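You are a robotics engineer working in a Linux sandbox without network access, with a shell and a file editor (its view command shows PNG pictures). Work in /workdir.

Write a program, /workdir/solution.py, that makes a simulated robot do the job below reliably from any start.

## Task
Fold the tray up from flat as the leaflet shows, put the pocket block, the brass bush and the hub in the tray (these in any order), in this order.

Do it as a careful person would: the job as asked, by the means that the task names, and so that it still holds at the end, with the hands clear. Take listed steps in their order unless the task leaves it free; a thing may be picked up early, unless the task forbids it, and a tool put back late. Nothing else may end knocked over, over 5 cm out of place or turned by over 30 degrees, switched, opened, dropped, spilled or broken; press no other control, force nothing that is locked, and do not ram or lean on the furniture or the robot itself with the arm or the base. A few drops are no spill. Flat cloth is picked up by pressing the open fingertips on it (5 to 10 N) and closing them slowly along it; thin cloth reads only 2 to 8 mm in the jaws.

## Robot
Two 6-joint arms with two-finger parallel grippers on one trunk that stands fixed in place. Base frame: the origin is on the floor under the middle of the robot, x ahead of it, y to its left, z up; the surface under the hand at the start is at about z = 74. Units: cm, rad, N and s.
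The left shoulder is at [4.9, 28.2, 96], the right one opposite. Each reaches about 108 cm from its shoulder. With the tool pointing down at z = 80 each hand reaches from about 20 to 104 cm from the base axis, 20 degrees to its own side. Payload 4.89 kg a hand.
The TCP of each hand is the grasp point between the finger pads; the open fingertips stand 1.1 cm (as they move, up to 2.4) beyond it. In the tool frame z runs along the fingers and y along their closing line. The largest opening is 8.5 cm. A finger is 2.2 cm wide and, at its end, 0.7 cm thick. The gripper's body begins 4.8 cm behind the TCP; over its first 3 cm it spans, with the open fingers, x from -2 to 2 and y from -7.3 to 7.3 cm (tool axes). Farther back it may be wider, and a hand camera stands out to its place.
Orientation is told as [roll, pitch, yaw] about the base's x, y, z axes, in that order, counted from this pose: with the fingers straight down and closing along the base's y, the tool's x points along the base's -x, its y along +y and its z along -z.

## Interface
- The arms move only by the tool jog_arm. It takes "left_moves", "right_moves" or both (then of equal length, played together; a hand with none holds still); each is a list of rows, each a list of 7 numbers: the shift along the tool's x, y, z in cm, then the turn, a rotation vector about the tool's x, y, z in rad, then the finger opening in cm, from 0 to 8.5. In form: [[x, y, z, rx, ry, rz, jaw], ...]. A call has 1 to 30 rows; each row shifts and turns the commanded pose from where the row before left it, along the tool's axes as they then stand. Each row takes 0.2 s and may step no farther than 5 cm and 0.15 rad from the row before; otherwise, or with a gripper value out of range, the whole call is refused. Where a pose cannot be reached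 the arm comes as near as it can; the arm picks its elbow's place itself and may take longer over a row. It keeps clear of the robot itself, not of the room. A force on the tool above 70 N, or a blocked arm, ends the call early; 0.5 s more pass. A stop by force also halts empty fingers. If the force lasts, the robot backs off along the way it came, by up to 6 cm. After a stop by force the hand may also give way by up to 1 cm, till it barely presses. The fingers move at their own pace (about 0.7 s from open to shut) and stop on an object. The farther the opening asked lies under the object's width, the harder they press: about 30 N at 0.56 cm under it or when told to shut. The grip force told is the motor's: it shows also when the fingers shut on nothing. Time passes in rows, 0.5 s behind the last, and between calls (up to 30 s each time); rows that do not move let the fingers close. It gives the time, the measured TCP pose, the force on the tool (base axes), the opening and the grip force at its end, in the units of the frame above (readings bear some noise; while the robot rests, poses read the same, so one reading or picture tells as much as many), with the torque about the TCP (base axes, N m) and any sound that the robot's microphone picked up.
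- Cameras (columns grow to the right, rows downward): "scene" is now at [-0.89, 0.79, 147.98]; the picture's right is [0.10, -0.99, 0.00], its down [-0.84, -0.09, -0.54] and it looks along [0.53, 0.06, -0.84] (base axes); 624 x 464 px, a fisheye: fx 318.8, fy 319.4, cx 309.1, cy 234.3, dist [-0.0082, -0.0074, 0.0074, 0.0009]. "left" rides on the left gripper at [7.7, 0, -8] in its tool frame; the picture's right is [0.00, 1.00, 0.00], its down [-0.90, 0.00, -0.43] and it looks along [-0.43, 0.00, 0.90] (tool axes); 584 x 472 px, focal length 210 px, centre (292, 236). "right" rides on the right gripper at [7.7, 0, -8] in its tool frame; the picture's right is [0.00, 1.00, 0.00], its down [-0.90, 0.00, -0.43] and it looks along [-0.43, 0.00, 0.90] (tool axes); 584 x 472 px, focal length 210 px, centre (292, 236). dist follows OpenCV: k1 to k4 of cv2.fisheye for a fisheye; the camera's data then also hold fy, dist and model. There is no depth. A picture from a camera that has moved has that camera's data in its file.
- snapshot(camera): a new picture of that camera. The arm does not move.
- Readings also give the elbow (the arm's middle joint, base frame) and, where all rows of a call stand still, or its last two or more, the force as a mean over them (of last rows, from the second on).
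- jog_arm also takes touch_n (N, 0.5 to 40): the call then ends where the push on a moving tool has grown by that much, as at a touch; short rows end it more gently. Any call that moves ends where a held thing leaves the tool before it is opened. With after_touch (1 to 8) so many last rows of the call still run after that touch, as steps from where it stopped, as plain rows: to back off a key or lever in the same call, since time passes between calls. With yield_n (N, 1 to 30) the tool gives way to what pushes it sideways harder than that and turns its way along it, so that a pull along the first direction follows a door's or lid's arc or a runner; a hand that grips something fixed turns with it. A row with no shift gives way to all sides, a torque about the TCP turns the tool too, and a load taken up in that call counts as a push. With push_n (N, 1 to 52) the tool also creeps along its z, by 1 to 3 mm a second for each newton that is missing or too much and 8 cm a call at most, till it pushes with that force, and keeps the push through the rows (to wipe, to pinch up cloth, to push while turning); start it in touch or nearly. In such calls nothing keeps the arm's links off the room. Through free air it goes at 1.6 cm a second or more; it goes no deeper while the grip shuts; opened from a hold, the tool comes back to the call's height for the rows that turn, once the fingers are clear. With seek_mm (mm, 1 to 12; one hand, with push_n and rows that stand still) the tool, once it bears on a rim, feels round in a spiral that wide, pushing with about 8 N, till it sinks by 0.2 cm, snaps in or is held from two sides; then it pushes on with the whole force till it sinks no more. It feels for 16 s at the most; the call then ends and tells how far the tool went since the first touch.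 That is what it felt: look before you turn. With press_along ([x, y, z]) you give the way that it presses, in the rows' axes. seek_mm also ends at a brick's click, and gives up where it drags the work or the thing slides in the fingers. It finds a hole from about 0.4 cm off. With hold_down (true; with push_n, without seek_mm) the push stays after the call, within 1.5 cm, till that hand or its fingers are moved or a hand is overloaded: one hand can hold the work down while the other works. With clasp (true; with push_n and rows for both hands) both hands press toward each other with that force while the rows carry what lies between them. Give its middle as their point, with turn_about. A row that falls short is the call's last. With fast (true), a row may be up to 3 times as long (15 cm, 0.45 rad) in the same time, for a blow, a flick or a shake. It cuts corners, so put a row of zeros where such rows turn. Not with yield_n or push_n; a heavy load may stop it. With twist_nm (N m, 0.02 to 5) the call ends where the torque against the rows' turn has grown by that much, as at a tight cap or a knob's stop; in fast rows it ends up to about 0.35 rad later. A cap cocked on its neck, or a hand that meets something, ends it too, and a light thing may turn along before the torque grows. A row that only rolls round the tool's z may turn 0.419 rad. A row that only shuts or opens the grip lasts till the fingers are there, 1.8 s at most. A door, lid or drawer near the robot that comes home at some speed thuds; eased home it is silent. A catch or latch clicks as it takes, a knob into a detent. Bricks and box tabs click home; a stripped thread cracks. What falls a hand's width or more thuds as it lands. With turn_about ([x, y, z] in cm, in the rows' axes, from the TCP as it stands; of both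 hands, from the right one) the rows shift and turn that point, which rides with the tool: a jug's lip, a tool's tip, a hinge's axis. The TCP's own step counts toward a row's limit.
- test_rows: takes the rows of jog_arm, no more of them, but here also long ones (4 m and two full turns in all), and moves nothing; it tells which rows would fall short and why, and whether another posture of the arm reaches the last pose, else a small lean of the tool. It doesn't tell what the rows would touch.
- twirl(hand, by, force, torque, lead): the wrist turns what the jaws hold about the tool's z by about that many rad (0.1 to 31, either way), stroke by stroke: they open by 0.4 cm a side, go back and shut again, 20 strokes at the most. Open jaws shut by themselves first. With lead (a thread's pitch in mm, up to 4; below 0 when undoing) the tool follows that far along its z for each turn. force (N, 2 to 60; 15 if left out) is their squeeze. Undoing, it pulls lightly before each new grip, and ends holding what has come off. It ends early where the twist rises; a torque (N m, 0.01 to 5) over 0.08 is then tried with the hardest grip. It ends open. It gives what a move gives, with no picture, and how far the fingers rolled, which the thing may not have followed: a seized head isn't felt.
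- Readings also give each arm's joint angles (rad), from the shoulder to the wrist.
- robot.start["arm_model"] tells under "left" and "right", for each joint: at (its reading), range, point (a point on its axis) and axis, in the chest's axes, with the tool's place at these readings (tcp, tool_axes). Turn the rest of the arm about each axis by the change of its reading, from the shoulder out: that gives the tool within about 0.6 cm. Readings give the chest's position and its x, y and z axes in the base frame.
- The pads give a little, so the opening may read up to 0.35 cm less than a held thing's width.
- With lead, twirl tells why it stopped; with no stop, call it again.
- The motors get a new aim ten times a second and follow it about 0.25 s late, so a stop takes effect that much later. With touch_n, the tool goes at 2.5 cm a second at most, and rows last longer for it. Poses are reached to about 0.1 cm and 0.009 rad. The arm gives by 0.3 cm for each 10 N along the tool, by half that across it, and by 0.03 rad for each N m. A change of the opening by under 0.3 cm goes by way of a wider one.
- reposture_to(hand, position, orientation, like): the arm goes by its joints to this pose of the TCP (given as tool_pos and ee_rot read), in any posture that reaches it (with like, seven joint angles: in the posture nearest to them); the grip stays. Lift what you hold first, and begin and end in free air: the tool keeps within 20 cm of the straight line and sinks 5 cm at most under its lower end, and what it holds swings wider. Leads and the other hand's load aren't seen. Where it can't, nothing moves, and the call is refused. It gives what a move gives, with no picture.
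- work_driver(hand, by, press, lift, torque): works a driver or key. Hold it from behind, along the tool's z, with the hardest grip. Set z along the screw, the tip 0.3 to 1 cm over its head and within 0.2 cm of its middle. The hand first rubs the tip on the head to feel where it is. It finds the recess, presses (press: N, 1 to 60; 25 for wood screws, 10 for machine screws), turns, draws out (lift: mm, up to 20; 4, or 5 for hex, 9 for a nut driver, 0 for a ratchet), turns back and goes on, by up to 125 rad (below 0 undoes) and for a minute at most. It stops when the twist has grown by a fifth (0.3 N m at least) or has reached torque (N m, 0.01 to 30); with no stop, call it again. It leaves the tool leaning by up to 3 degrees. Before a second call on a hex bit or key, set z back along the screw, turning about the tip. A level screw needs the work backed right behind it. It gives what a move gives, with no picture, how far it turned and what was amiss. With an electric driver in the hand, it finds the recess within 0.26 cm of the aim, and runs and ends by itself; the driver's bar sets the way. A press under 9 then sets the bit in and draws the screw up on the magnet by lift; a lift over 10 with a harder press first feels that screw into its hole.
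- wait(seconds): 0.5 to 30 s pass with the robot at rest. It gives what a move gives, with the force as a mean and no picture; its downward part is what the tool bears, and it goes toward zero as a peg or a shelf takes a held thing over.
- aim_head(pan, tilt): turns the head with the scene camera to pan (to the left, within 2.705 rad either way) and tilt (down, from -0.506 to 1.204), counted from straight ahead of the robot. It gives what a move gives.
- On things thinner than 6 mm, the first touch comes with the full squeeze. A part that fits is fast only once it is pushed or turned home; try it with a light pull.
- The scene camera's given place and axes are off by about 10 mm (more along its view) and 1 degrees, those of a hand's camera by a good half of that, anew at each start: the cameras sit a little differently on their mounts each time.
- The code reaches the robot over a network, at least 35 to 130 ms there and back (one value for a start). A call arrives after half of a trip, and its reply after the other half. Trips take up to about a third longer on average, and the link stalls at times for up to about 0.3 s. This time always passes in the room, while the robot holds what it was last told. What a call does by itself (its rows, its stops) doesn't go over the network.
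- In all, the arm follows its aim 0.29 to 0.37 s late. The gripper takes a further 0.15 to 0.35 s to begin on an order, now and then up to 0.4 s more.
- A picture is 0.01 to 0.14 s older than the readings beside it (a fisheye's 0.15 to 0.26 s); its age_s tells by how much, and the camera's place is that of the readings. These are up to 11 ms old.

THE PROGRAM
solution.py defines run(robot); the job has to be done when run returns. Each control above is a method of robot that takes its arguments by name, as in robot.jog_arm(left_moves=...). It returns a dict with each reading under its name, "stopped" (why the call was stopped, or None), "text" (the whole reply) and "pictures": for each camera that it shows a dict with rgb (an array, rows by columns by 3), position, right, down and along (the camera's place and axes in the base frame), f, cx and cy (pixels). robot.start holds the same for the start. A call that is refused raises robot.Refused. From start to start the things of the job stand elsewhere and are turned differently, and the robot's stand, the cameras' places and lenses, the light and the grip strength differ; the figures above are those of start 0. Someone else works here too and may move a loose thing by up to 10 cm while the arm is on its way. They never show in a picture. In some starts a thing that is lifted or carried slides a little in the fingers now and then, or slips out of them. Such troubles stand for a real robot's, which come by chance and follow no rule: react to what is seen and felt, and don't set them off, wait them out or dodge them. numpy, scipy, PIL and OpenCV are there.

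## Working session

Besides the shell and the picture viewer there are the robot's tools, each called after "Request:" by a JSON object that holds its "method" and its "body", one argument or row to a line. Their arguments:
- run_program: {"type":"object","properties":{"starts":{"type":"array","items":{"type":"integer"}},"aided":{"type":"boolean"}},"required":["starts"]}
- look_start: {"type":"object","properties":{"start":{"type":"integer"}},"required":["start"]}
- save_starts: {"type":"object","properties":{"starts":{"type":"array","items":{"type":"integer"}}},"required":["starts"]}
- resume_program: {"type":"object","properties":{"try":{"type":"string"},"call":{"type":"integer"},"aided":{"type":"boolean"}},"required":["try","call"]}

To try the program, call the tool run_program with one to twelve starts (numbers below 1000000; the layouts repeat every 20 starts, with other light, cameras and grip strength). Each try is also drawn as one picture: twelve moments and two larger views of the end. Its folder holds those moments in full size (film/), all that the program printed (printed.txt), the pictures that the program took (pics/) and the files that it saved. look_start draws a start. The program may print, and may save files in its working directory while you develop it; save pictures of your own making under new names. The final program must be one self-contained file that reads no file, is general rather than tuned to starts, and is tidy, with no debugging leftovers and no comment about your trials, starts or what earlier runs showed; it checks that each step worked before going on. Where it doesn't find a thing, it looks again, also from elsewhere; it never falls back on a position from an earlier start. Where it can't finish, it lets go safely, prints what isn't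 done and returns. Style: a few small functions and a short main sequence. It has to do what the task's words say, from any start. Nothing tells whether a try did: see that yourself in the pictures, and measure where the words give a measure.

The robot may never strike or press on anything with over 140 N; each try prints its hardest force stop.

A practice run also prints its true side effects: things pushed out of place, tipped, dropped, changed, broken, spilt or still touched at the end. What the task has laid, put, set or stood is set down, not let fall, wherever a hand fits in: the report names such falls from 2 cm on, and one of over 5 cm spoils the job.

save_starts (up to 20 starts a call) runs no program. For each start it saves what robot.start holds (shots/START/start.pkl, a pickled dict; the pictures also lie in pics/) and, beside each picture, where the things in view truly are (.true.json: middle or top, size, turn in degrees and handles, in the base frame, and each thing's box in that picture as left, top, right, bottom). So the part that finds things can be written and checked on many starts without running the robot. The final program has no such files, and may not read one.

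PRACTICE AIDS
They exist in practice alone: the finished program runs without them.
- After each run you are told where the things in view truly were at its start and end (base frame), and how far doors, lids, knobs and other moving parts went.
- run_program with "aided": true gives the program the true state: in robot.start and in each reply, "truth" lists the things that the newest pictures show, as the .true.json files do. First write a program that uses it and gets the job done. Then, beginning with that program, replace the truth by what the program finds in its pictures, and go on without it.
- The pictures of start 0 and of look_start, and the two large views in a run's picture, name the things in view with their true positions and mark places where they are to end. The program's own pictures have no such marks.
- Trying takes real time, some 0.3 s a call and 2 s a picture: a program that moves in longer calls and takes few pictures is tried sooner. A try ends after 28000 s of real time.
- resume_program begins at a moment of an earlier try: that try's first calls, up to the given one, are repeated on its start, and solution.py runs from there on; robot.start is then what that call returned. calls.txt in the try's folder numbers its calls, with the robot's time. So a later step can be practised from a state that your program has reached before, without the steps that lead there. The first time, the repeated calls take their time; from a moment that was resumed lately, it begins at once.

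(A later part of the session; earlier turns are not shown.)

```bash
cd /workdir && cat src/d_carry.py src/e_main.py src/z_log.py
```

```text
# ---------------------------------------------------------------- carrying

CARRY = 7.5  # height of a part's foot on its way over the tray's wall
HOVER = 11.0  # height for a first look at a part
WORK_AREA = np.array(  # points within a finger's margin of the blank and of where fingers come down beside it
    [[x, y, 0] for x in np.arange(-4.6, 4.7, 1.15) for y in np.arange(-20.5, 21, 1)]
    + [[x, y, 0] for x in np.linspace(-10.3, 10.3, 21) for y in np.arange(-14.5, 15, 1)]
    + [[s * x, s * y, 0] for s in (-1, 1) for x, y in ((12, 0), (13.6, 0), (0, 22.4), (0, 24))])


def upright(origin, yaw):
    """A frame with this heading or the opposite one, whichever keeps the wrist untwisted."""
    return Frame(origin, (yaw + 90) % 180 - 90)


def gripping(part, place, height, jaw=0.0):
    """The pose that holds a part with its foot this high over a place."""
    return *place.tip([0, 0, height + part.grip], jaw=part.width)[:2], jaw


def holds(arms, hand):
    return arms.aim[hand][2] == 0 and arms.width(hand) > 1.5


def grip_place(eyes, part):
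    """The part's place, turned so that the jaws have room beside it."""
    if not part.round:
        return upright(part.place.origin, part.place.yaw)

    def room(place):
        fingers = place.world([[x, y, 0] for x in (-1.1, 1.1) for y in (-3.5, -2, 2, 3.5)])
        walls = np.abs((np.abs(eyes.tray.local(fingers)[:, :2]) - [6.2, 10.6]).max(axis=1)).min()
        others = [other.distance(fingers) for other in eyes.parts if other is not part and other.place]
        return min(walls, 2.5, *others)
    return max((upright(part.place.origin, eyes.tray.yaw + turn) for turn in (0, 90, 45, -45)), key=room)


def search(arms, eyes, part):
    """Look for a part with the head, then with each hand from several places."""
    tray = eyes.tray
    arms.travel({hand: parked(tray, hand) for hand in HANDS})
    if any(part.spot(view, eyes.table) for view in eyes.scan()):
        return
    for least in (0.78, 0.6):
        for hand in HANDS:
            for x, y in ((50, 36), (58, 22), (58, 4), (42, 12)):
                lookout = Frame([x, tray.origin[1] + y * SIDE[hand], eyes.table], 0)
                arms.travel({hand: lookout.tip([0, 0, 20], jaw=8.5)})
                found = part.spot(eyes.view(hand), eyes.table, least)
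                if found:
                    break
            arms.travel({hand: parked(tray, hand)})
            if found:
                return
    raise Trouble(f"the {part.name} is nowhere to be seen")


def hover(arms, eyes, part, hand, lowest):
    """Come down over a part in stages, following it by eye; returns the last picture of it."""
    height = HOVER
    for _ in range(3 * TRIES):
        place = grip_place(eyes, part)
        arms.travel({hand: gripping(part, place, height, 8.5)})
        view = eyes.view(hand)
        seen = part.spot(view, eyes.table, least=0.6)
        if not seen or np.linalg.norm(part.place.origin - place.origin) > 1.5:
            rise(arms, eyes.tray, hand)
            height = HOVER
            if not seen:
                search(arms, eyes, part)
        elif height > lowest:
            height = lowest
        else:
            return view
    raise Trouble(f"the {part.name} cannot be followed")


def choose_hand(arms, eyes, part):
    """The hand nearer to a part; the other gets out of the way."""
    if part.place is None:
        search(arms, eyes, part)
    hand = min(HANDS, key=lambda hand: np.linalg.norm(part.place.origin - arms.base[hand]))
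    arms.travel({OTHER[hand]: parked(eyes.tray, OTHER[hand])})
    return hand


def pick_up(arms, eyes, part, hand):
    hover(arms, eyes, part, hand, 6)
    place = grip_place(eyes, part)
    arms.travel({hand: gripping(part, place, 5.5, part.width + 2.2)})
    if arms.lower(hand, 5.5, force=8, step=0.5) and arms.fingertip(hand)[2] > eyes.table + part.grip + 1:
        raise Trouble(f"the fingers met something on their way to the {part.name}")
    arms.move({hand: arms.shifted(hand, 0, 0.0)}, rows=7)
    if not holds(arms, hand):
        raise Trouble(f"the fingers missed the {part.name}")
    part.place = place
    arms.move({hand: [gripping(part, place, height) for height in (1, CARRY)]}, rows=3, carrying=True)
    if not holds(arms, hand):
        raise Trouble(f"the {part.name} slipped out")


def set_down(arms, hand, part, place, tray):
    """Lower a held part onto a place until it bears, then let go and rise."""
    arms.travel({hand: gripping(part, place, CARRY)}, carrying=True)
    touched = arms.lower(hand, CARRY - 1.8, force=6, step=0.5) or arms.lower(hand, 2.6, force=4)
    if not holds(arms, hand):
        raise Trouble(f"the {part.name} slipped out")
    if not touched or arms.fingertip(hand)[2] > place.origin[2] + part.grip + 2:
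        raise Trouble(f"the {part.name} did not come to rest where it should")
    arms.move({hand: arms.shifted(hand, 0, arms.width(hand) + 1.6)}, rows=5)
    part.place = Frame([*place.origin[:2], tray.origin[2]], place.yaw)
    arms.move({hand: [arms.shifted(hand, height * UP) for height in (3, 11)]}, rows=3)


def carry(arms, eyes, part, hand, destination):
    """Move a part to destination(); if that fails with the part in hand, put it back."""
    pick_up(arms, eyes, part, hand)
    try:
        set_down(arms, hand, part, destination(), eyes.tray)
    except Trouble:
        if holds(arms, hand):
            rise_to = eyes.table + part.grip + CARRY - arms.fingertip(hand)[2]
            arms.move({hand: arms.shifted(hand, rise_to * UP)}, carrying=True)
            set_down(arms, hand, part, part.place, eyes.tray)
        raise


def free_spot(eyes, part, view):
    """Bare table near a part and clear of the folding."""
    work = eyes.tray.world(WORK_AREA)
    bare = view.table | (grown(part.silhouette(view, part.place), 11) > 0)
    for margin in (2, 1):
        around = np.vstack([drum(share * (part.half.max() + margin), 0, 0) for share in (0.3, 0.65, 1)])
        for shift in np.vstack([drum(radius, 0, 0)[::2] for radius in (3, 4.5, 6, 8, 10, 13)]):
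            place = Frame(part.place.origin + shift, part.place.yaw)
            if part.distance(work, place) > 3 and view.sample(bare, place.world(around)).all():
                return place
    raise Trouble(f"there is no room to move the {part.name} aside")


def make_room(arms, eyes):
    """Move aside any part that lies where the fingers or the card have to pass."""
    for part in eyes.parts:
        if part.place and part.distance(eyes.tray.world(WORK_AREA)) < 1.5:
            hand = choose_hand(arms, eyes, part)
            spot = free_spot(eyes, part, hover(arms, eyes, part, hand, HOVER))
            carry(arms, eyes, part, hand, lambda: spot)
            withdraw(arms, eyes.tray, *HANDS)


# ---------------------------------------------------------------- the steps; each tells if it worked

def survey(arms, eyes):
    """Find the blank, feel the table's height and calibrate the hand cameras on the blank."""
    for view in eyes.scan():
        eyes.spot_parts(view)
        tray = find_blank(view, eyes.table)
        if tray:
            break
    else:
        arms.travel({hand: parked(Frame([0, 0, eyes.table], 0), hand) for hand in HANDS})
        return False
    eyes.tray = tray
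    withdraw(arms, tray, *HANDS)
    tray.slide([eyes.view(hand) for hand in HANDS], far=True)
    hand = "left" if tray.origin[1] > 0 else "right"
    arms.travel({OTHER[hand]: tray.tip([0, -22 * SIDE[hand], CLEAR])})
    arms.travel({hand: [tray.tip([0, 3 * SIDE[hand], z]) for z in (CLEAR, 4)]})
    touched = arms.lower(hand, 2.5, step=0.5) or arms.lower(hand, 4)
    contact = arms.fingertip(hand)
    withdraw(arms, tray, hand)
    if touched:
        eyes.table = tray.origin[2] = contact[2] - CARD
    views = []
    for turned in (True, False):
        arms.travel({hand: tray.tip([0, 12 * SIDE[hand], CLEAR], crosswise(hand)) if turned else post(tray, hand)
                     for hand in HANDS})
        views += [(hand, eyes.view(hand)) for hand in HANDS]
    tray.slide([view for _, view in views[-2:]])
    mounts = calibrate(tray, views)
    if not (touched and tray.covers(contact) and min(agreement(tray, [view]) for _, view in views) > 0.8):
        eyes.table = TABLE
        arms.travel({hand: parked(tray, hand) for hand in HANDS})
        return False
    eyes.mounts = mounts
    for _, view in views:
        eyes.spot_parts(view)
    return True


def review(arms, eyes, hand, groups):
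    """Take both hands away, the working one first, and see how these hinges stay."""
    withdraw(arms, eyes.tray, hand)
    withdraw(arms, eyes.tray, OTHER[hand])
    eyes.follow_tray(HANDS, groups)


def raise_wall(arms, eyes, d):
    tray = eyes.tray
    hand = "left" if d * tray.yaw > 0 else "right"
    if tray.angle["wall", d] < 70:
        make_room(arms, eyes)
        hold_floor(arms, eyes, OTHER[hand], (-3 * d, -SIDE[hand]), brace=(6 * d, 0))
        fold_wall(arms, tray, hand, d)
        review(arms, eyes, hand, [])
    return tray.angle["wall", d] >= 70


def turn_in_ears(arms, eyes, hand):
    tray, s = eyes.tray, SIDE[hand]

    def open_ears():
        return [d for d in (-1, 1) if tray.angle["ear", d, s] < 70]
    if open_ears():
        make_room(arms, eyes)
        hold_floor(arms, eyes, OTHER[hand], (0, -2.5 * s), load=20)
        for d in open_ears():
            fold_ear(arms, tray, hand, d)
        review(arms, eyes, hand, EARS[hand])
    return not open_ears()


def raise_end(arms, eyes, hand):
    tray, s = eyes.tray, SIDE[hand]
    if tray.angle["outer", s] < 38:
        make_room(arms, eyes)
        hold_floor(arms, eyes, OTHER[hand], (0, -2.5 * s), brace=(0, 4 * s))
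        stand_flap(arms, tray, hand)
        review(arms, eyes, hand, ENDS[hand])
    return tray.angle["outer", s] >= 38


def lock_end(arms, eyes, hand):
    tray, s, helper = eyes.tray, SIDE[hand], OTHER[hand]
    if not raise_end(arms, eyes, hand):
        return False
    walls_loose = tray.angle["outer", -s] < 80
    if walls_loose:
        hold_ears(arms, eyes, helper)
    else:
        hold_floor(arms, eyes, helper, (0, -2.5 * s), brace=(0, 4 * s))
    if tray.angle["top", s] < 40:
        crease_flap(arms, tray, hand)
        withdraw(arms, tray, hand)
        eyes.check_tray(hand, ENDS[hand])
        if tray.angle["top", s] < 40:
            return False
    arms.clicks = 0
    hook_flap(arms, tray, hand)
    if walls_loose:  # a wall pressed past upright would get under the end's top strip and prop it up
        arms.move({helper: on_ears(tray, helper, 5.1)}, rows=3)
    pinch_flap(arms, tray, hand)
    withdraw(arms, tray, hand)
    eyes.check_tray(hand, ENDS[hand])
    if tray.angle["outer", s] < 80:
        return False
    height = seat_flap(arms, tray, hand)
    locked = arms.clicks >= 2 or height < 5.42
    if locked and walls_loose:
        arms.move({helper: on_ears(tray, helper, 4.4)}, rows=5)
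    review(arms, eyes, hand, ENDS[hand])
    return locked and tray.angle["outer", s] > 80


def stow(arms, eyes, part):
    tray, hand = eyes.tray, choose_hand(arms, eyes, part)

    def berth():
        for _ in range(TRIES):
            arms.travel({hand: gripping(part, Frame(tray.world([*part.berth, CARD]), tray.yaw), CARRY)},
                        carrying=True)
            if eyes.follow_tray([hand]):
                return Frame(tray.world([*part.berth, CARD]), tray.yaw)
        raise Trouble("the tray does not lie still")
    carry(arms, eyes, part, hand, berth)
    arms.travel({hand: tray.tip([3, part.berth[1], CLEAR], jaw=8.5)})
    return part.spot(eyes.view(hand), eyes.table, least=0.6) and tray.covers(part.place.origin, margin=1.2)


def let_go(arms, eyes):
    """Set down whatever a hand still holds and lift both hands out of the work."""
    for hand in HANDS:
        if holds(arms, hand):
            arms.lower(hand, max(arms.fingertip(hand)[2] - eyes.table, 0.5))
            arms.move({hand: arms.shifted(hand, 0, min(arms.width(hand) + 1.6, 8.5))}, rows=5)
    for hand in sorted(HANDS, key=lambda hand: -arms.fingertip(hand)[2]):
        rise(arms, Frame([0, 0, eyes.table], 0), hand)


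def persist(arms, eyes, name, step, *what):
    """Repeat a step until it has worked, drawing back after each mishap."""
    for attempt in range(TRIES):
        try:
            if attempt and step is not survey:
                withdraw(arms, eyes.tray, *HANDS)
                eyes.follow_tray(HANDS, ALL_GROUPS)
            if step(arms, eyes, *what):
                return True
            print(f"{name}: not done yet")
        except Trouble as trouble:
            print(f"{name}: {trouble}")
        let_go(arms, eyes)
    return False


def run(robot):
    arms, eyes = Arms(robot), Eyes(robot)
    steps = [("find the blank", survey),
             ("fold up the front wall", raise_wall, -1), ("fold up the back wall", raise_wall, 1),
             *((f"turn in the {hand} ears", turn_in_ears, hand) for hand in HANDS),
             *((f"roll over and lock the {hand} end", lock_end, hand) for hand in HANDS),
             *((f"put the {part.name} in the tray", stow, part) for part in eyes.parts)]
    try:
        while steps and persist(arms, eyes, *steps[0]):
            steps.pop(0)
        if eyes.tray:
            arms.travel({hand: parked(eyes.tray, hand) for hand in HANDS})
    except Trouble as trouble:
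        print(f"The hands could not draw back: {trouble}")
    print("Not done: " + "; ".join(step[0] for step in steps) if steps else "The tray is folded and filled.")


import pickle, sys, traceback
SHORT={'front wall':('wall',-1),'back wall':('wall',1),'left front ear':('ear',-1,1),'left back ear':('ear',1,1),'right front ear':('ear',-1,-1),'right back ear':('ear',1,-1),'left outer wall':('outer',1),'left wall top':('top',1),'left inner wall':('inner',1),'right outer wall':('outer',-1),'right wall top':('top',-1),'right inner wall':('inner',-1)}
LOG=[]; G={'n':0}; TRACE=open('trace.txt','w')
def fm(v,d): return ' '.join(f'{x:.{d}f}' for x in v)
def say(*a): print(*a,file=TRACE)
def who(): return '/'.join(f.name for f in traceback.extract_stack()[:-2] if f.filename==who.__code__.co_filename and f.name not in('run','persist','move','jog','<lambda>','<genexpr>','<listcomp>','travel','_w'))[-42:]
def things(r):
    tr=r.get('truth',[]); return {t['name']:t for t in (tr if isinstance(tr,list) else tr['things'])}
_jog=Arms.jog
def jog(self,track,**o):
    cmd={h:track[h][-1] if h in track else self.aim[h] for h in HANDS}; c0=self.clicks
    s=_jog(self,track,**o); G['n']+=1
    f=G['eyes'].tray or Frame([0,0,74],0)
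    out=f"{G['n']:3d} {self.reply['time']:.0f}s {who()}"
    for h in HANDS:
        F=self.force(h)
        if h in track or np.linalg.norm(F)>3:
            out+=f" |{h[0].upper() if h in track else h[0]} c {fm(f.local(cmd[h][0]+cmd[h][1][:,2]*finger_reach(self.width(h))),2)} t {fm(f.local(self.fingertip(h)),2)} F {fm(F@f.axes,0)} w {self.width(h):.2f}/{self.reply[h+'_gripper_force']:.0f}"
    L=[l for l in self.reply['text'].split('\n') if not l.startswith(('left_','right_','time','chest','head','stopped','truth')) and 'joints allow' not in l]
    say(out,('STOP '+s[:110]) if s else '',' '.join(L)[:150])
    return s
Arms.jog=jog
def view(self,camera):
    G['eyes']=self; G['n']+=1
    r=self.robot.snapshot(camera=camera); T=things(r); G['T']={**G['T'],**T} if G.get('last')==G['n']-1 else T; G['last']=G['n']
    LOG.append(dict(n=G['n'],tag=who(),cam=camera,pic=r['pictures'][camera],truth=T,mount=self.mounts.get(camera,np.zeros(6)),state=self.tray and self.tray.state,table=self.table))
    return View(r['pictures'][camera],self.table,self.mounts.get(camera,np.zeros(6)))
Eyes.view=view
_fit=fit_tray
def fit_tray(tray,view):
    q=_fit(tray,view); T=G['T']; t=T.get('tray'); a=tray.angle
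    out=f"{G['n']:3d} SEE {who()} q {q:.2f} at {fm(tray.state[:3],1)}"
    if t: out+=f" err {fm(tray.origin[:2]-t['centre'][:2],2)} "+' '.join(f"{v[0][0]}{''.join('+' if x>0 else '-' for x in w[1:])}={a[w]:.0f}/{T['tray '+k]['now']:.0f}" for k,v in SHORT.items() if 'tray '+k in T for w in [v if t['yaw']<0 else (v[0],*[-x for x in v[1:]])] if max(abs(a[w]),T['tray '+k]['now'])>3)
    else: out+=' '+fm(tray.state[3:],0)
    say(out); return q
_spot=Part.spot
def spot(self,view,table,least=0.78):
    ok=_spot(self,view,table,least); t=G['T'].get(self.name)
    if least<0.78 or (ok and t and np.linalg.norm(self.place.origin[:2]-t['centre'][:2])>1):
        say(f"{G['n']:3d} PART {self.name} {ok} fits {fm(sorted([c[0] for c in self.candidates(view,table)])[::-1][:3],2)}",self.place and fm(self.place.origin[:2],1),t and self.place and f"err {fm(self.place.origin[:2]-t['centre'][:2],2)} yaw {(self.place.yaw-t['yaw']+90)%180-90:.0f} z {t['centre'][2]} tilt {t.get('tilt')}")
    return ok
Part.spot=spot
_run=run
def run(robot):
    for name in ('wait','aim_head'):
        def _w(f=getattr(robot,name),**k): G['n']+=1; return f(**k)
        try: setattr(robot,name,_w)
        except Exception: pass
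    try: _run(robot)
    finally:
        say('table',G['eyes'].table,G['eyes'].mounts); TRACE.close(); pickle.dump(LOG,open('log.pkl','wb'))
```

```bash
cd /workdir && cat src/b_see.py src/b_parts.py
```

```text
# ---------------------------------------------------------------- seeing

TABLE_COLOUR = np.array([100.0, 120.0, 146.0])
CARD = 0.3  # thickness
STAGES = {  # angles at which the hinges of a group may come to rest
    "wall": [[0], [20], [45], [78], [90]],
    "ear": [[0], [40], [88]],
    "outer": [[0, 0, 0], [0, 0, 22], [12, 0, 45], [25, 0, 22], [48, 2, 22], [52, 28, 22], [52, 55, 22],
              [52, 55, 64], [90, 90, 90]]}
WALLS = [[("wall", d)] for d in (-1, 1)]
EARS = {hand: [[("ear", d, s)] for d in (-1, 1)] for hand, s in SIDE.items()}
ENDS = {hand: [[("outer", s), ("top", s), ("inner", s)]] for hand, s in SIDE.items()}
ALL_GROUPS = WALLS + sum(EARS.values(), []) + sum(ENDS.values(), [])


class View:
    """A picture with its camera, its colours balanced on the table top."""

    def __init__(self, picture, table, mount=np.zeros(6)):
        self.picture, self.mount, self.shape = picture, mount, picture["rgb"].shape[:2]
        self.axes = np.array([picture[name] for name in ("right", "down", "along")], float).T
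        self.focal = np.array([picture["f"], picture.get("fy", picture["f"])])
        self.centre = np.array([picture["cx"], picture["cy"]])
        self.fisheye = np.array(picture["dist"], float) if "dist" in picture else None
        rgb = cv2.GaussianBlur(picture["rgb"].astype(np.float32), (0, 0), 0.7)
        self.rgb = rgb * (TABLE_COLOUR / self.table_colour(rgb, table)).astype(np.float32)
        red, green, blue = np.moveaxis(np.log(self.rgb + 8), 2, 0)
        self.warmth, self.yellowness = red - blue, 2 * green - red - blue
        self.light = self.rgb.mean(axis=2) / TABLE_COLOUR.mean()
        self.table = (self.warmth < -0.17) & (self.light > 0.35)
        self.card = (self.warmth > 0.17) & (self.light > 0.2)

    def table_colour(self, rgb, table):
        """The bluest widespread colour where the picture shows the work area."""
        x, y = np.meshgrid(np.arange(35, 95, 0.5), np.arange(-65, 65, 0.5))
        pixels = self.project(np.stack([x, y, np.full(x.shape, table)], -1).reshape(-1, 3))
        column, row = pixels[self.shows(pixels)].astype(int).T
        colours = rgb[row, column]
        colours = colours[colours.mean(axis=1) > 60] + 1
        if len(colours) < 100:
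            return TABLE_COLOUR
        warmth = np.log(colours[:, 0] / colours[:, 2])
        return np.median(colours[np.abs(warmth - np.percentile(warmth, 20)) < 0.08], axis=0)

    def place(self, mount=None):
        """The camera's position and axes, corrected for how it really sits on its mount."""
        mount = self.mount if mount is None else mount
        return (self.picture["position"] + self.axes @ mount[:3],
                self.axes @ cv2.Rodrigues(np.radians(mount[3:]))[0])

    def project(self, points, mount=None):
        position, axes = self.place(mount)
        seen = (points - position) @ axes
        flat = seen[:, :2] / np.maximum(seen[:, 2:], 0.5)
        if self.fisheye is not None:
            flat = cv2.fisheye.distortPoints(flat[None], np.eye(3), self.fisheye)[0]
        return flat * self.focal + self.centre

    def ground(self, pixels, height):
        """Where the rays through these pixels reach that height."""
        flat = (np.array(pixels, float).reshape(-1, 2) - self.centre) / self.focal
        if self.fisheye is not None:
            flat = cv2.fisheye.undistortPoints(flat[None], np.eye(3), self.fisheye)[0]
        position, axes = self.place()
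        rays = np.column_stack([flat, np.ones(len(flat))]) @ axes.T
        return position + rays * ((height - position[2]) / np.minimum(rays[:, 2], -0.05))[:, None]

    def shows(self, pixels, margin=1):
        return ((pixels > margin) & (pixels < np.array(self.shape[::-1]) - 1 - margin)).all(axis=1)

    def sample(self, image, points):
        """An image's values at these points, and zero where they are out of the picture."""
        pixels = self.project(points)
        column, row = (pixels * self.shows(pixels)[:, None]).round().astype(int).T
        return image[row, column] * self.shows(pixels)

    def paint(self, solids):
        """The silhouette of some convex solids, each given by its corners."""
        mask = np.zeros(self.shape, np.uint8)
        pixels = np.clip(self.project(np.vstack(solids)), -3000, 3000)
        for corners in np.split(pixels, np.cumsum([len(solid) for solid in solids])[:-1]):
            cv2.fillConvexPoly(mask, cv2.convexHull(np.round(corners * 16).astype(np.int32)), 1, shift=4)
        return mask


def climb(score, start, steps, halvings):
    """Raise a score by trying steps of shrinking size along each coordinate."""
    best, top = np.array(start, float), score(np.array(start, float))
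    for size in 0.5 ** np.arange(halvings + 1):
        for _ in range(12):
            tries = [best + sign * size * step for step in np.diag(steps) for sign in (-1, 1)]
            scores = [score(point) for point in tries]
            if max(scores) <= top:
                break
            best, top = tries[int(np.argmax(scores))], max(scores)
    return best, top


def long_axis(shape):
    """The heading of a shape's longer side, from its moments."""
    return np.degrees(np.arctan2(2 * shape["mu11"], shape["mu20"] - shape["mu02"])) / 2


def slab(outline, flip=(1, 1)):
    return np.array([[x * flip[0], y * flip[1], z] for x, y in outline for z in (0, CARD)])


def strip(near, far):
    """A panel across the tray's end, from (half width, Y) to (half width, Y)."""
    return [(near[0], near[1]), (far[0], far[1]), (-far[0], far[1]), (-near[0], near[1])]


def blank():
    """The panels as they lie flat, each with the hinges (name, axis, point) that carry it."""
    panels = [(slab(strip((6.17, -10.85), (6.17, 10.85))), [])]
    ear = [(6.46, 10.5), (11.02, 10.5), (10.77, 13.87), (9.5, 16.3), (6.46, 16.3)]
    for d in (-1, 1):
        wall = (("wall", d), [0, -d, 0], [6.17 * d, 0, CARD / 2])
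        panels.append((slab([(6.17, -10.5), (11.2, -10.5), (11.2, 10.5), (6.17, 10.5)], (d, 1)), [wall]))
        panels += [(slab(ear, (d, s)), [(("ear", d, s), [s, 0, 0], [0, 10.5 * s, CARD / 2]), wall])
                   for s in (-1, 1)]
    for s in (-1, 1):
        hinges = []
        for name, near, far in (("outer", (6.31, 10.85), (6.31, 16.06)), ("top", (5.88, 15.95), (5.88, 16.6)),
                                ("inner", (5.88, 16.6), (5.61, 21.55))):
            hinges = [((name, s), [s, 0, 0], [0, near[1] * s, CARD / 2])] + hinges
            panels.append((slab(strip(near, far), (1, s)), hinges))
    return panels


class Tray(Frame):
    """Where the tray lies and how far each of its hinges is folded."""
    PANELS = blank()
    HINGES = [hinges[0][0] for _, hinges in PANELS[1:]]

    def __init__(self, origin, yaw):
        super().__init__(origin, yaw)
        self.angle = dict.fromkeys(self.HINGES, 0.0)

    @property
    def state(self):
        return np.array([*self.origin[:2], self.yaw, *self.angle.values()])

    @state.setter
    def state(self, state):
        self.origin[:2], self.yaw = state[:2], state[2]
        self.angle.update(zip(self.HINGES, state[3:]))

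    def solids(self, state):
        angle = dict(zip(self.HINGES, np.radians(state[3:])))
        axes = cv2.Rodrigues(UP * np.radians(state[2]))[0]
        solids = []
        for corners, hinges in self.PANELS:
            for name, axis, point in hinges:
                corners = (corners - point) @ cv2.Rodrigues(np.multiply(axis, angle[name]))[0].T + point
            solids.append(corners @ axes.T + [state[0], state[1], self.origin[2]])
        return solids

    def match(self, views):
        """A score of states: the card that their silhouette covers, less the table that it covers."""
        evidence = [view.card.astype(np.float32) - view.table for view in views]

        def score(state):
            solids = self.solids(state)
            return sum(cv2.sumElems(image * view.paint(solids))[0] for image, view in zip(evidence, views))
        return score

    def slide(self, views, far=False):
        """Shift and turn the model onto the card in some pictures, from nearby or from farther off."""
        match, angles = self.match(views), self.state[3:]

        def score(place):
            return match([*place, *angles])
        shifts = np.arange(-9, 10, 3) if far else [0]
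        start = max((self.state[:3] + [x, y, 0] for x in shifts for y in shifts), key=score)
        self.state = [*climb(score, start, (2, 2, 6), 3)[0], *angles]

    def recognise(self, views, groups):
        """Give each of these groups of hinges its best fitting stage, unless it fits as well as it is."""
        score = self.match(views)
        for hinges in groups:
            stages = STAGES[hinges[0][0]]
            states = np.tile(self.state, (len(stages) + 1, 1))
            states[1:, [3 + self.HINGES.index(hinge) for hinge in hinges]] = stages
            scores = np.array([score(state) for state in states])
            scores[0] += 40
            self.state = states[np.argmax(scores)]

    def covers(self, point, margin=0.0):
        """Whether a point is over the tray's floor, that far inside its edges."""
        return bool((np.abs(self.local(point)[:2]) < np.array([6.0, 10.0]) - margin).all())


def outline(view, solids, reach):
    """Find the card's edge against the table near the silhouette of the solids.

    Returns, for each sample of the silhouette where it is found, the two corners that the sample
    lies between, its share of the way, the edge's pixel and its normal; then the number of
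    samples at which the picture shows only card or only table.
    """
    mask, pixels = view.paint(solids), view.project(np.vstack(solids))
    samples, first = [], 0
    for solid in solids:
        corners = pixels[first:first + len(solid)]
        hull = first + cv2.convexHull(corners.astype(np.float32), returnPoints=False).ravel()
        for a, b in zip(hull, np.roll(hull, -1)):
            n = int(min(np.linalg.norm(pixels[b] - pixels[a]), 600) / 4)
            samples += [(a, b, (i + 0.5) / n) for i in range(n if n > 1 else 0)]
        first += len(solid)
    a, b, share = np.array(samples).T
    a, b, share = a.astype(int), b.astype(int), share[:, None]
    points = view.project(np.vstack(solids)[a] * (1 - share) + np.vstack(solids)[b] * share)
    normals = (pixels[b] - pixels[a]) @ [[0, -1], [1, 0]]
    normals /= np.linalg.norm(normals, axis=1, keepdims=True)
    lines = (points[:, None] + normals[:, None] * np.arange(-reach - 3, reach + 4)[:, None]).astype(np.float32)

    def along(image):
        return cv2.remap(image.astype(np.float32), lines[..., 0], lines[..., 1], cv2.INTER_LINEAR)

    free = (along(mask)[:, reach + 5:reach + 9].max(axis=1) < 0.5) & view.shows(points, reach + 3)
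    card, table = along(view.card) > 0.5, along(view.table) > 0.5
    redness = along(view.rgb[..., 0] - view.rgb[..., 2])
    drop = redness[:, 1:-5] + redness[:, 2:-4] - redness[:, 4:-2] - redness[:, 5:-1]
    valid = card[:, :-6] & table[:, 6:]
    best = np.clip(np.argmax(drop * valid, axis=1), 1, 2 * reach - 1)
    rows = np.arange(len(best))
    before, peak, after = (drop[rows, best + k] for k in (-1, 0, 1))
    offset = best - reach + np.clip((after - before) / np.maximum(4 * peak - 2 * before - 2 * after, 1), -1, 1)
    found = free & valid[rows, best]
    missed = np.count_nonzero(free & ~found & (card.all(axis=1) | table.all(axis=1)))
    edges = points + normals * offset[:, None]
    return [values[found] for values in (a, b, share, edges, normals)], missed


def misfit(view, corners, samples, mount=None):
    """How many pixels the model's silhouette lies outside the edge that was found."""
    a, b, share, edges, normals = samples
    points = view.project(corners[a] * (1 - share) + corners[b] * share, mount)
    return ((points - edges) * normals).sum(axis=1)


def agreement(tray, views):
    """The share of the tray's visible outline that lies where the pictures show it."""
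    solids, good, total = tray.solids(tray.state), 0, 0
    for view in views:
        samples, missed = outline(view, solids, 3)
        good += np.count_nonzero(np.abs(misfit(view, np.vstack(solids), samples)) < 1.8)
        total += len(samples[0]) + missed
    return good / max(total, 80)


def fit_tray(tray, views):
    """Refine the tray's state on the edges in some pictures; returns how well they then agree."""
    start = tray.state
    settled = (start[3:] < 3) | (start[3:] > 84)
    doubt = np.array([1.0, 1.0, 2.0, *np.where(settled, 1.0, 5.0)])
    for reach in (10, 5, 3):
        found = [(view, outline(view, tray.solids(tray.state), reach)[0]) for view in views]

        def errors(state):
            corners = np.vstack(tray.solids(state))
            pixels = [0.5 * misfit(view, corners, samples) for view, samples in found]
            return np.concatenate(pixels + [(state - start) / doubt])
        tray.state = least_squares(errors, tray.state, loss="soft_l1", f_scale=0.5, x_scale=doubt, max_nfev=8).x
    return agreement(tray, views)


def calibrate(tray, views):
    """Fit the flat blank's place and each hand camera's mount to pictures from several sides."""
    doubt = np.array([3, 3, 3] + 2 * [0.6, 0.6, 0.6, 0.7, 0.7, 0.7])
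    start = np.concatenate([tray.state[:3], np.zeros(12)])
    values, flat = start, np.zeros(len(tray.HINGES))

    def mounts(values):
        return dict(zip(HANDS, values[3:].reshape(2, 6)))

    for reach in (24, 12, 5, 3):
        solids = tray.solids([*values[:3], *flat])
        found = [(hand, view, outline(view, solids, reach)[0]) for hand, view in views]

        def errors(values):
            corners = np.vstack(tray.solids([*values[:3], *flat]))
            pixels = [misfit(view, corners, samples, mounts(values)[hand]) for hand, view, samples in found]
            return np.concatenate(pixels + [(values - start) / doubt])
        values = least_squares(errors, values, loss="soft_l1", x_scale=doubt, max_nfev=12).x
        for hand, view in views:
            view.mount = mounts(values)[hand]
    tray.state = [*values[:3], *flat]
    return mounts(values)


def find_blank(view, table):
    """The flat blank, if the picture shows all of it."""
    labels = cv2.connectedComponents(view.card.astype(np.uint8))[1]
    best = None
    for label in np.flatnonzero(np.bincount(labels.ravel()) > 800)[1:]:
        rim = max(cv2.findContours((labels == label).astype(np.uint8), cv2.RETR_EXTERNAL,
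                                   cv2.CHAIN_APPROX_NONE)[0], key=len)
        shape = cv2.moments(view.ground(rim, table)[:, :2].astype(np.float32))
        if not 500 < shape["m00"] < 1100:
            continue
        tray = Tray([shape["m10"] / shape["m00"], shape["m01"] / shape["m00"], table], long_axis(shape) % 180 - 90)
        tray.slide([view])
        filled = tray.match([view])(tray.state) / view.paint(tray.solids(tray.state)).sum()
        if filled > (best[0] if best else 0.75):
            best = filled, tray



def drum(radius, low, high):
    return np.array([[radius * cosd(a), radius * sind(a), z] for a in range(0, 360, 24) for z in (low, high)])


def grown(mask, size=3):
    return cv2.dilate(mask.astype(np.uint8), np.ones((size, size), np.uint8))


def solid(mask):
    """A mask without its specks and thin lines."""
    return cv2.morphologyEx(mask.astype(np.uint8), cv2.MORPH_OPEN, np.ones((3, 3), np.uint8))


class Part:
    """A loose part: what a camera sees of it, how it is held, and where it goes in the tray."""

    def __init__(self, name, solids, colour, half, width, grip, berth):
        self.name, self.solids, self.colour = name, solids, colour
        self.half, self.width, self.grip, self.berth = np.array(half), width, grip, berth
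        self.round = half[0] == half[1]
        self.place = None

    def silhouette(self, view, place):
        return view.paint([place.world(solid) for solid in self.solids])

    def distance(self, points, place=None):
        """How near these points come to the part's footprint."""
        local = np.abs((place or self.place).local(points)[:, :2])
        if self.round:
            return np.linalg.norm(local, axis=1).min() - self.half[0]
        return np.linalg.norm(np.maximum(local - self.half, 0), axis=1).min()

    def candidates(self, view, table):
        """Blobs of the part's colour on the table or on card, as (how well its shape fits, place)."""
        mask = self.colour(view).astype(np.uint8)
        level = table + np.vstack(self.solids)[:, 2].mean()
        for rim in cv2.findContours(mask, cv2.RETR_LIST, cv2.CHAIN_APPROX_NONE)[0]:
            hole = cv2.contourArea(rim, oriented=True) > 0
            if hole or len(rim) < 16 or not view.shows(rim[:, 0]).all():
                continue
            hull = cv2.convexHull(rim)
            shape = cv2.moments(view.ground(hull, level)[:, :2].astype(np.float32))
            if not 3 < shape["m00"] < 90:
                continue
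            start = [shape["m10"] / shape["m00"], shape["m01"] / shape["m00"], long_axis(shape)]
            blob = cv2.fillConvexPoly(np.zeros_like(mask), hull, 1)
            around = grown(blob, 11) > grown(blob, 5)

            def overlap(state):
                model = self.silhouette(view, Frame([*state[:2], table], state[2]))
                return cv2.countNonZero(model & blob) / cv2.countNonZero(model | blob)
            if np.hypot(*start[:2]) < 105 and (view.table | view.card)[around].mean() > 0.6 and overlap(start) > 0.4:
                (x, y, yaw), fit = climb(overlap, start, (0.4, 0.4, 0 if self.round else 4), 2)
                yield fit * cv2.contourArea(rim) / cv2.contourArea(hull), Frame([x, y, table], yaw)

    def spot(self, view, table, least=0.78):
        """Update the part's place if the picture shows it; the farther from its last, the clearer."""
        def worth(candidate):
            fit, place = candidate
            moved = np.linalg.norm(place.origin - self.place.origin) if self.place else 0
            return fit - 0.02 * max(moved - 12, 0)
        best = max(self.candidates(view, table), key=worth, default=None)
        if best is None or worth(best) < least:
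            return False
        self.place = best[1]
        return True


def loose_parts():
    def bright(view):
        return solid(view.light > np.where(np.abs(view.warmth) < 0.13, 0.85, 1.15)) & (np.abs(view.warmth) < 0.25)

    def dark(view):
        return grown(solid((view.light < np.where(view.warmth > -0.17, 0.75, 0.5)) & (view.warmth < 0.17)))

    def golden(view):
        return grown((view.yellowness > 0.22) | ((view.light > 1.7) & (view.yellowness > 0.03)))

    block_top = np.array([[x, y, 2.2] for x in (-4, 4) for y in (-2.4, 2.4)])
    return [Part("pocket block", [block_top], bright, half=(4.0, 2.4), width=4.8, grip=0.5, berth=(0, 4.3)),
            Part("hub", [drum(2.7, 0, 0.8), drum(1.45, 0, 2.6)], dark,
                 half=(2.7, 2.7), width=2.9, grip=1.2, berth=(-2.2, -4.3)),
            Part("brass bush", [drum(1.9, 0, 0.3), drum(1.5, 0, 3.2)], golden,
                 half=(1.9, 1.9), width=3.0, grip=0.8, berth=(3.1, -4.3))]


class Eyes:
    """Takes the pictures, and keeps the places of the tray and the parts up to date."""

    def __init__(self, robot):
        self.robot, self.table, self.mounts = robot, TABLE, {}
        self.tray, self.parts = None, loose_parts()

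    def view(self, camera):
        picture = self.robot.snapshot(camera=camera)["pictures"][camera]
        return View(picture, self.table, self.mounts.get(camera, np.zeros(6)))

    def scan(self):
        """Pictures from the head as it turns this way and that."""
        for pan, tilt in ((0, 0.9), (0.45, 0.9), (-0.45, 0.9), (0, 1.15)):
            self.robot.aim_head(pan=pan, tilt=tilt)
            yield self.view("scene")

    def spot_parts(self, view):
        for part in self.parts:
            part.spot(view, self.table)

    def follow_tray(self, hands, groups=()):
        """Update the tray, its walls and these hinges from hand pictures; tells if it lay still."""
        tray, before, fits = self.tray, self.tray.state, []
        views = [self.view(hand) for hand in hands]
        groups = [*groups, *WALLS]
        for guide, hinges in ((None, groups), (None, []), ("hands", []), ("hands", groups), ("head", ALL_GROUPS)):
            best = max(fits, default=[0])[0]
            if best > (0.85 if guide == "head" else 0.95):
                break
            tray.state = before
            if guide:
                tray.slide(views if guide == "hands" else [self.view("scene")], far=True)
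                tray.recognise(views, hinges)
                tray.slide(views)
            tray.recognise(views, hinges)
            fits.append((fit_tray(tray, views), list(tray.state)))
        best, state = max(fits)
        tray.state = state if best > 0.8 else before
        if best <= 0.8:
            raise Trouble("the tray cannot be made out")
        for view in views:
            self.spot_parts(view)
        return bool((np.abs(tray.state - before)[:3] < (1, 1, 4)).all())

    def check_tray(self, hand, groups=()):
        """The same from one hand's picture, while the other hand counts on the tray lying still."""
        before = self.tray.state
        if not self.follow_tray([hand], groups):
            self.tray.state = before
            raise Trouble("the tray was moved")
```

```bash
cd /workdir && ls runs/041_start19; cat runs/041_start19/printed.txt; grep -n "STOP" runs/041_start19/trace.txt | cut -c1-260 | head -40
```

```text
calls.txt
film
film.png
log.pkl
pics
printed.txt
solution.py
trace.txt
roll over and lock the right end: stopped in row 4 (left hand): the force on the tool passed its limit at 70 N (the readings are from after the stop); the commanded pose is now the measured one
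roll over and lock the right end: stopped in row 3 (left hand): the force on the tool passed its limit at 70 N (the readings are from after the stop); the commanded pose is now the measured one
The tray is folded and filled.
8:  9 12s survey/lower |L c 0.00 3.14 -2.82 t -0.02 3.02 0.31 F 0 0 -1 w 0.00/24 STOP stopped in row 8 (left hand): the force on the tool changed by as much as was asked; the commanded pose now li 
26: 31 45s raise_wall/make_room/carry/set_down/lower |R c 0.96 -30.07 0.15 t 1.07 -30.00 0.90 F 1 -1 -1 w 2.94/34 STOP stopped in row 11 (right hand): the force on the tool changed by as much as was asked; the commanded pose now  
153:165 355s lock_end/hook_flap |L c -0.00 9.45 2.98 t -0.02 9.35 3.36 F -1 0 3 w 4.67/0 |r c 0.02 -10.64 4.51 t -0.08 -10.70 4.92 F -0 -1 4 w 6.55/1 STOP stopped in row 3 (left hand): the held thing left the tool; the commanded pose is now the measured one 
175:187 394s lock_end/review/withdraw/rise |R c -0.00 -10.70 11.63 t -0.02 -10.75 5.52 F 1 -1 -0 w 6.55/0 STOP stopped in row 3 (right hand): the held thing left the tool; the commanded pose is now the measured one 
190:203 417s lock_end/raise_end/stand_flap/prise |l c -0.56 1.71 -0.45 t -0.14 2.21 0.43 F 0 -2 5 w 0.02/25 |R c -0.00 -20.05 3.89 t 0.07 -21.78 2.05 F 0 0 -0 w 0.00/26 STOP stopped in row 4 (left hand): the force on the tool passed its limit at 70 N (the read
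207:221 444s lock_end/raise_end/stand_flap/prise |R c -0.00 -20.03 3.86 t -0.03 -22.00 0.55 F 0 -0 -1 w 0.00/26 STOP stopped in row 3 (left hand): the force on the tool passed its limit at 70 N (the readings are from after the  stops so far: 2, the hardest at 
257:272 545s lock_end/hook_flap |R c 0.00 -9.45 2.80 t 0.11 -9.41 3.32 F 1 -0 0 w 3.09/2 STOP stopped in row 3 (right hand): the held thing left the tool; the commanded pose is now the measured one stops so far: 2, the hardest at 70 N
293:309 608s stow/carry/set_down/lower |L c 0.11 4.39 -0.04 t 0.04 4.39 0.79 F -0 0 -2 w 4.80/33 STOP stopped in row 11 (left hand): the force on the tool changed by as much as was asked; the commanded pose now l stops so far: 2, the hardest at 70 N
311:327 639s stow/carry/set_down/lower |R c -2.11 -4.35 0.72 t -2.01 -4.42 1.61 F 0 0 -2 w 3.02/34 STOP stopped in row 12 (right hand): the force on the tool changed by as much as was asked; the commanded pose now  stops so far: 2, the hardest at 70 N
332:345 670s stow/carry/set_down/lower |R c 3.09 -4.34 0.25 t 3.03 -4.33 1.30 F 0 0 1 w 2.88/34 STOP stopped in row 9 (right hand): the force on the tool changed by as much as was asked; the commanded pose now l stops so far: 2, the hardest at 70 N
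```

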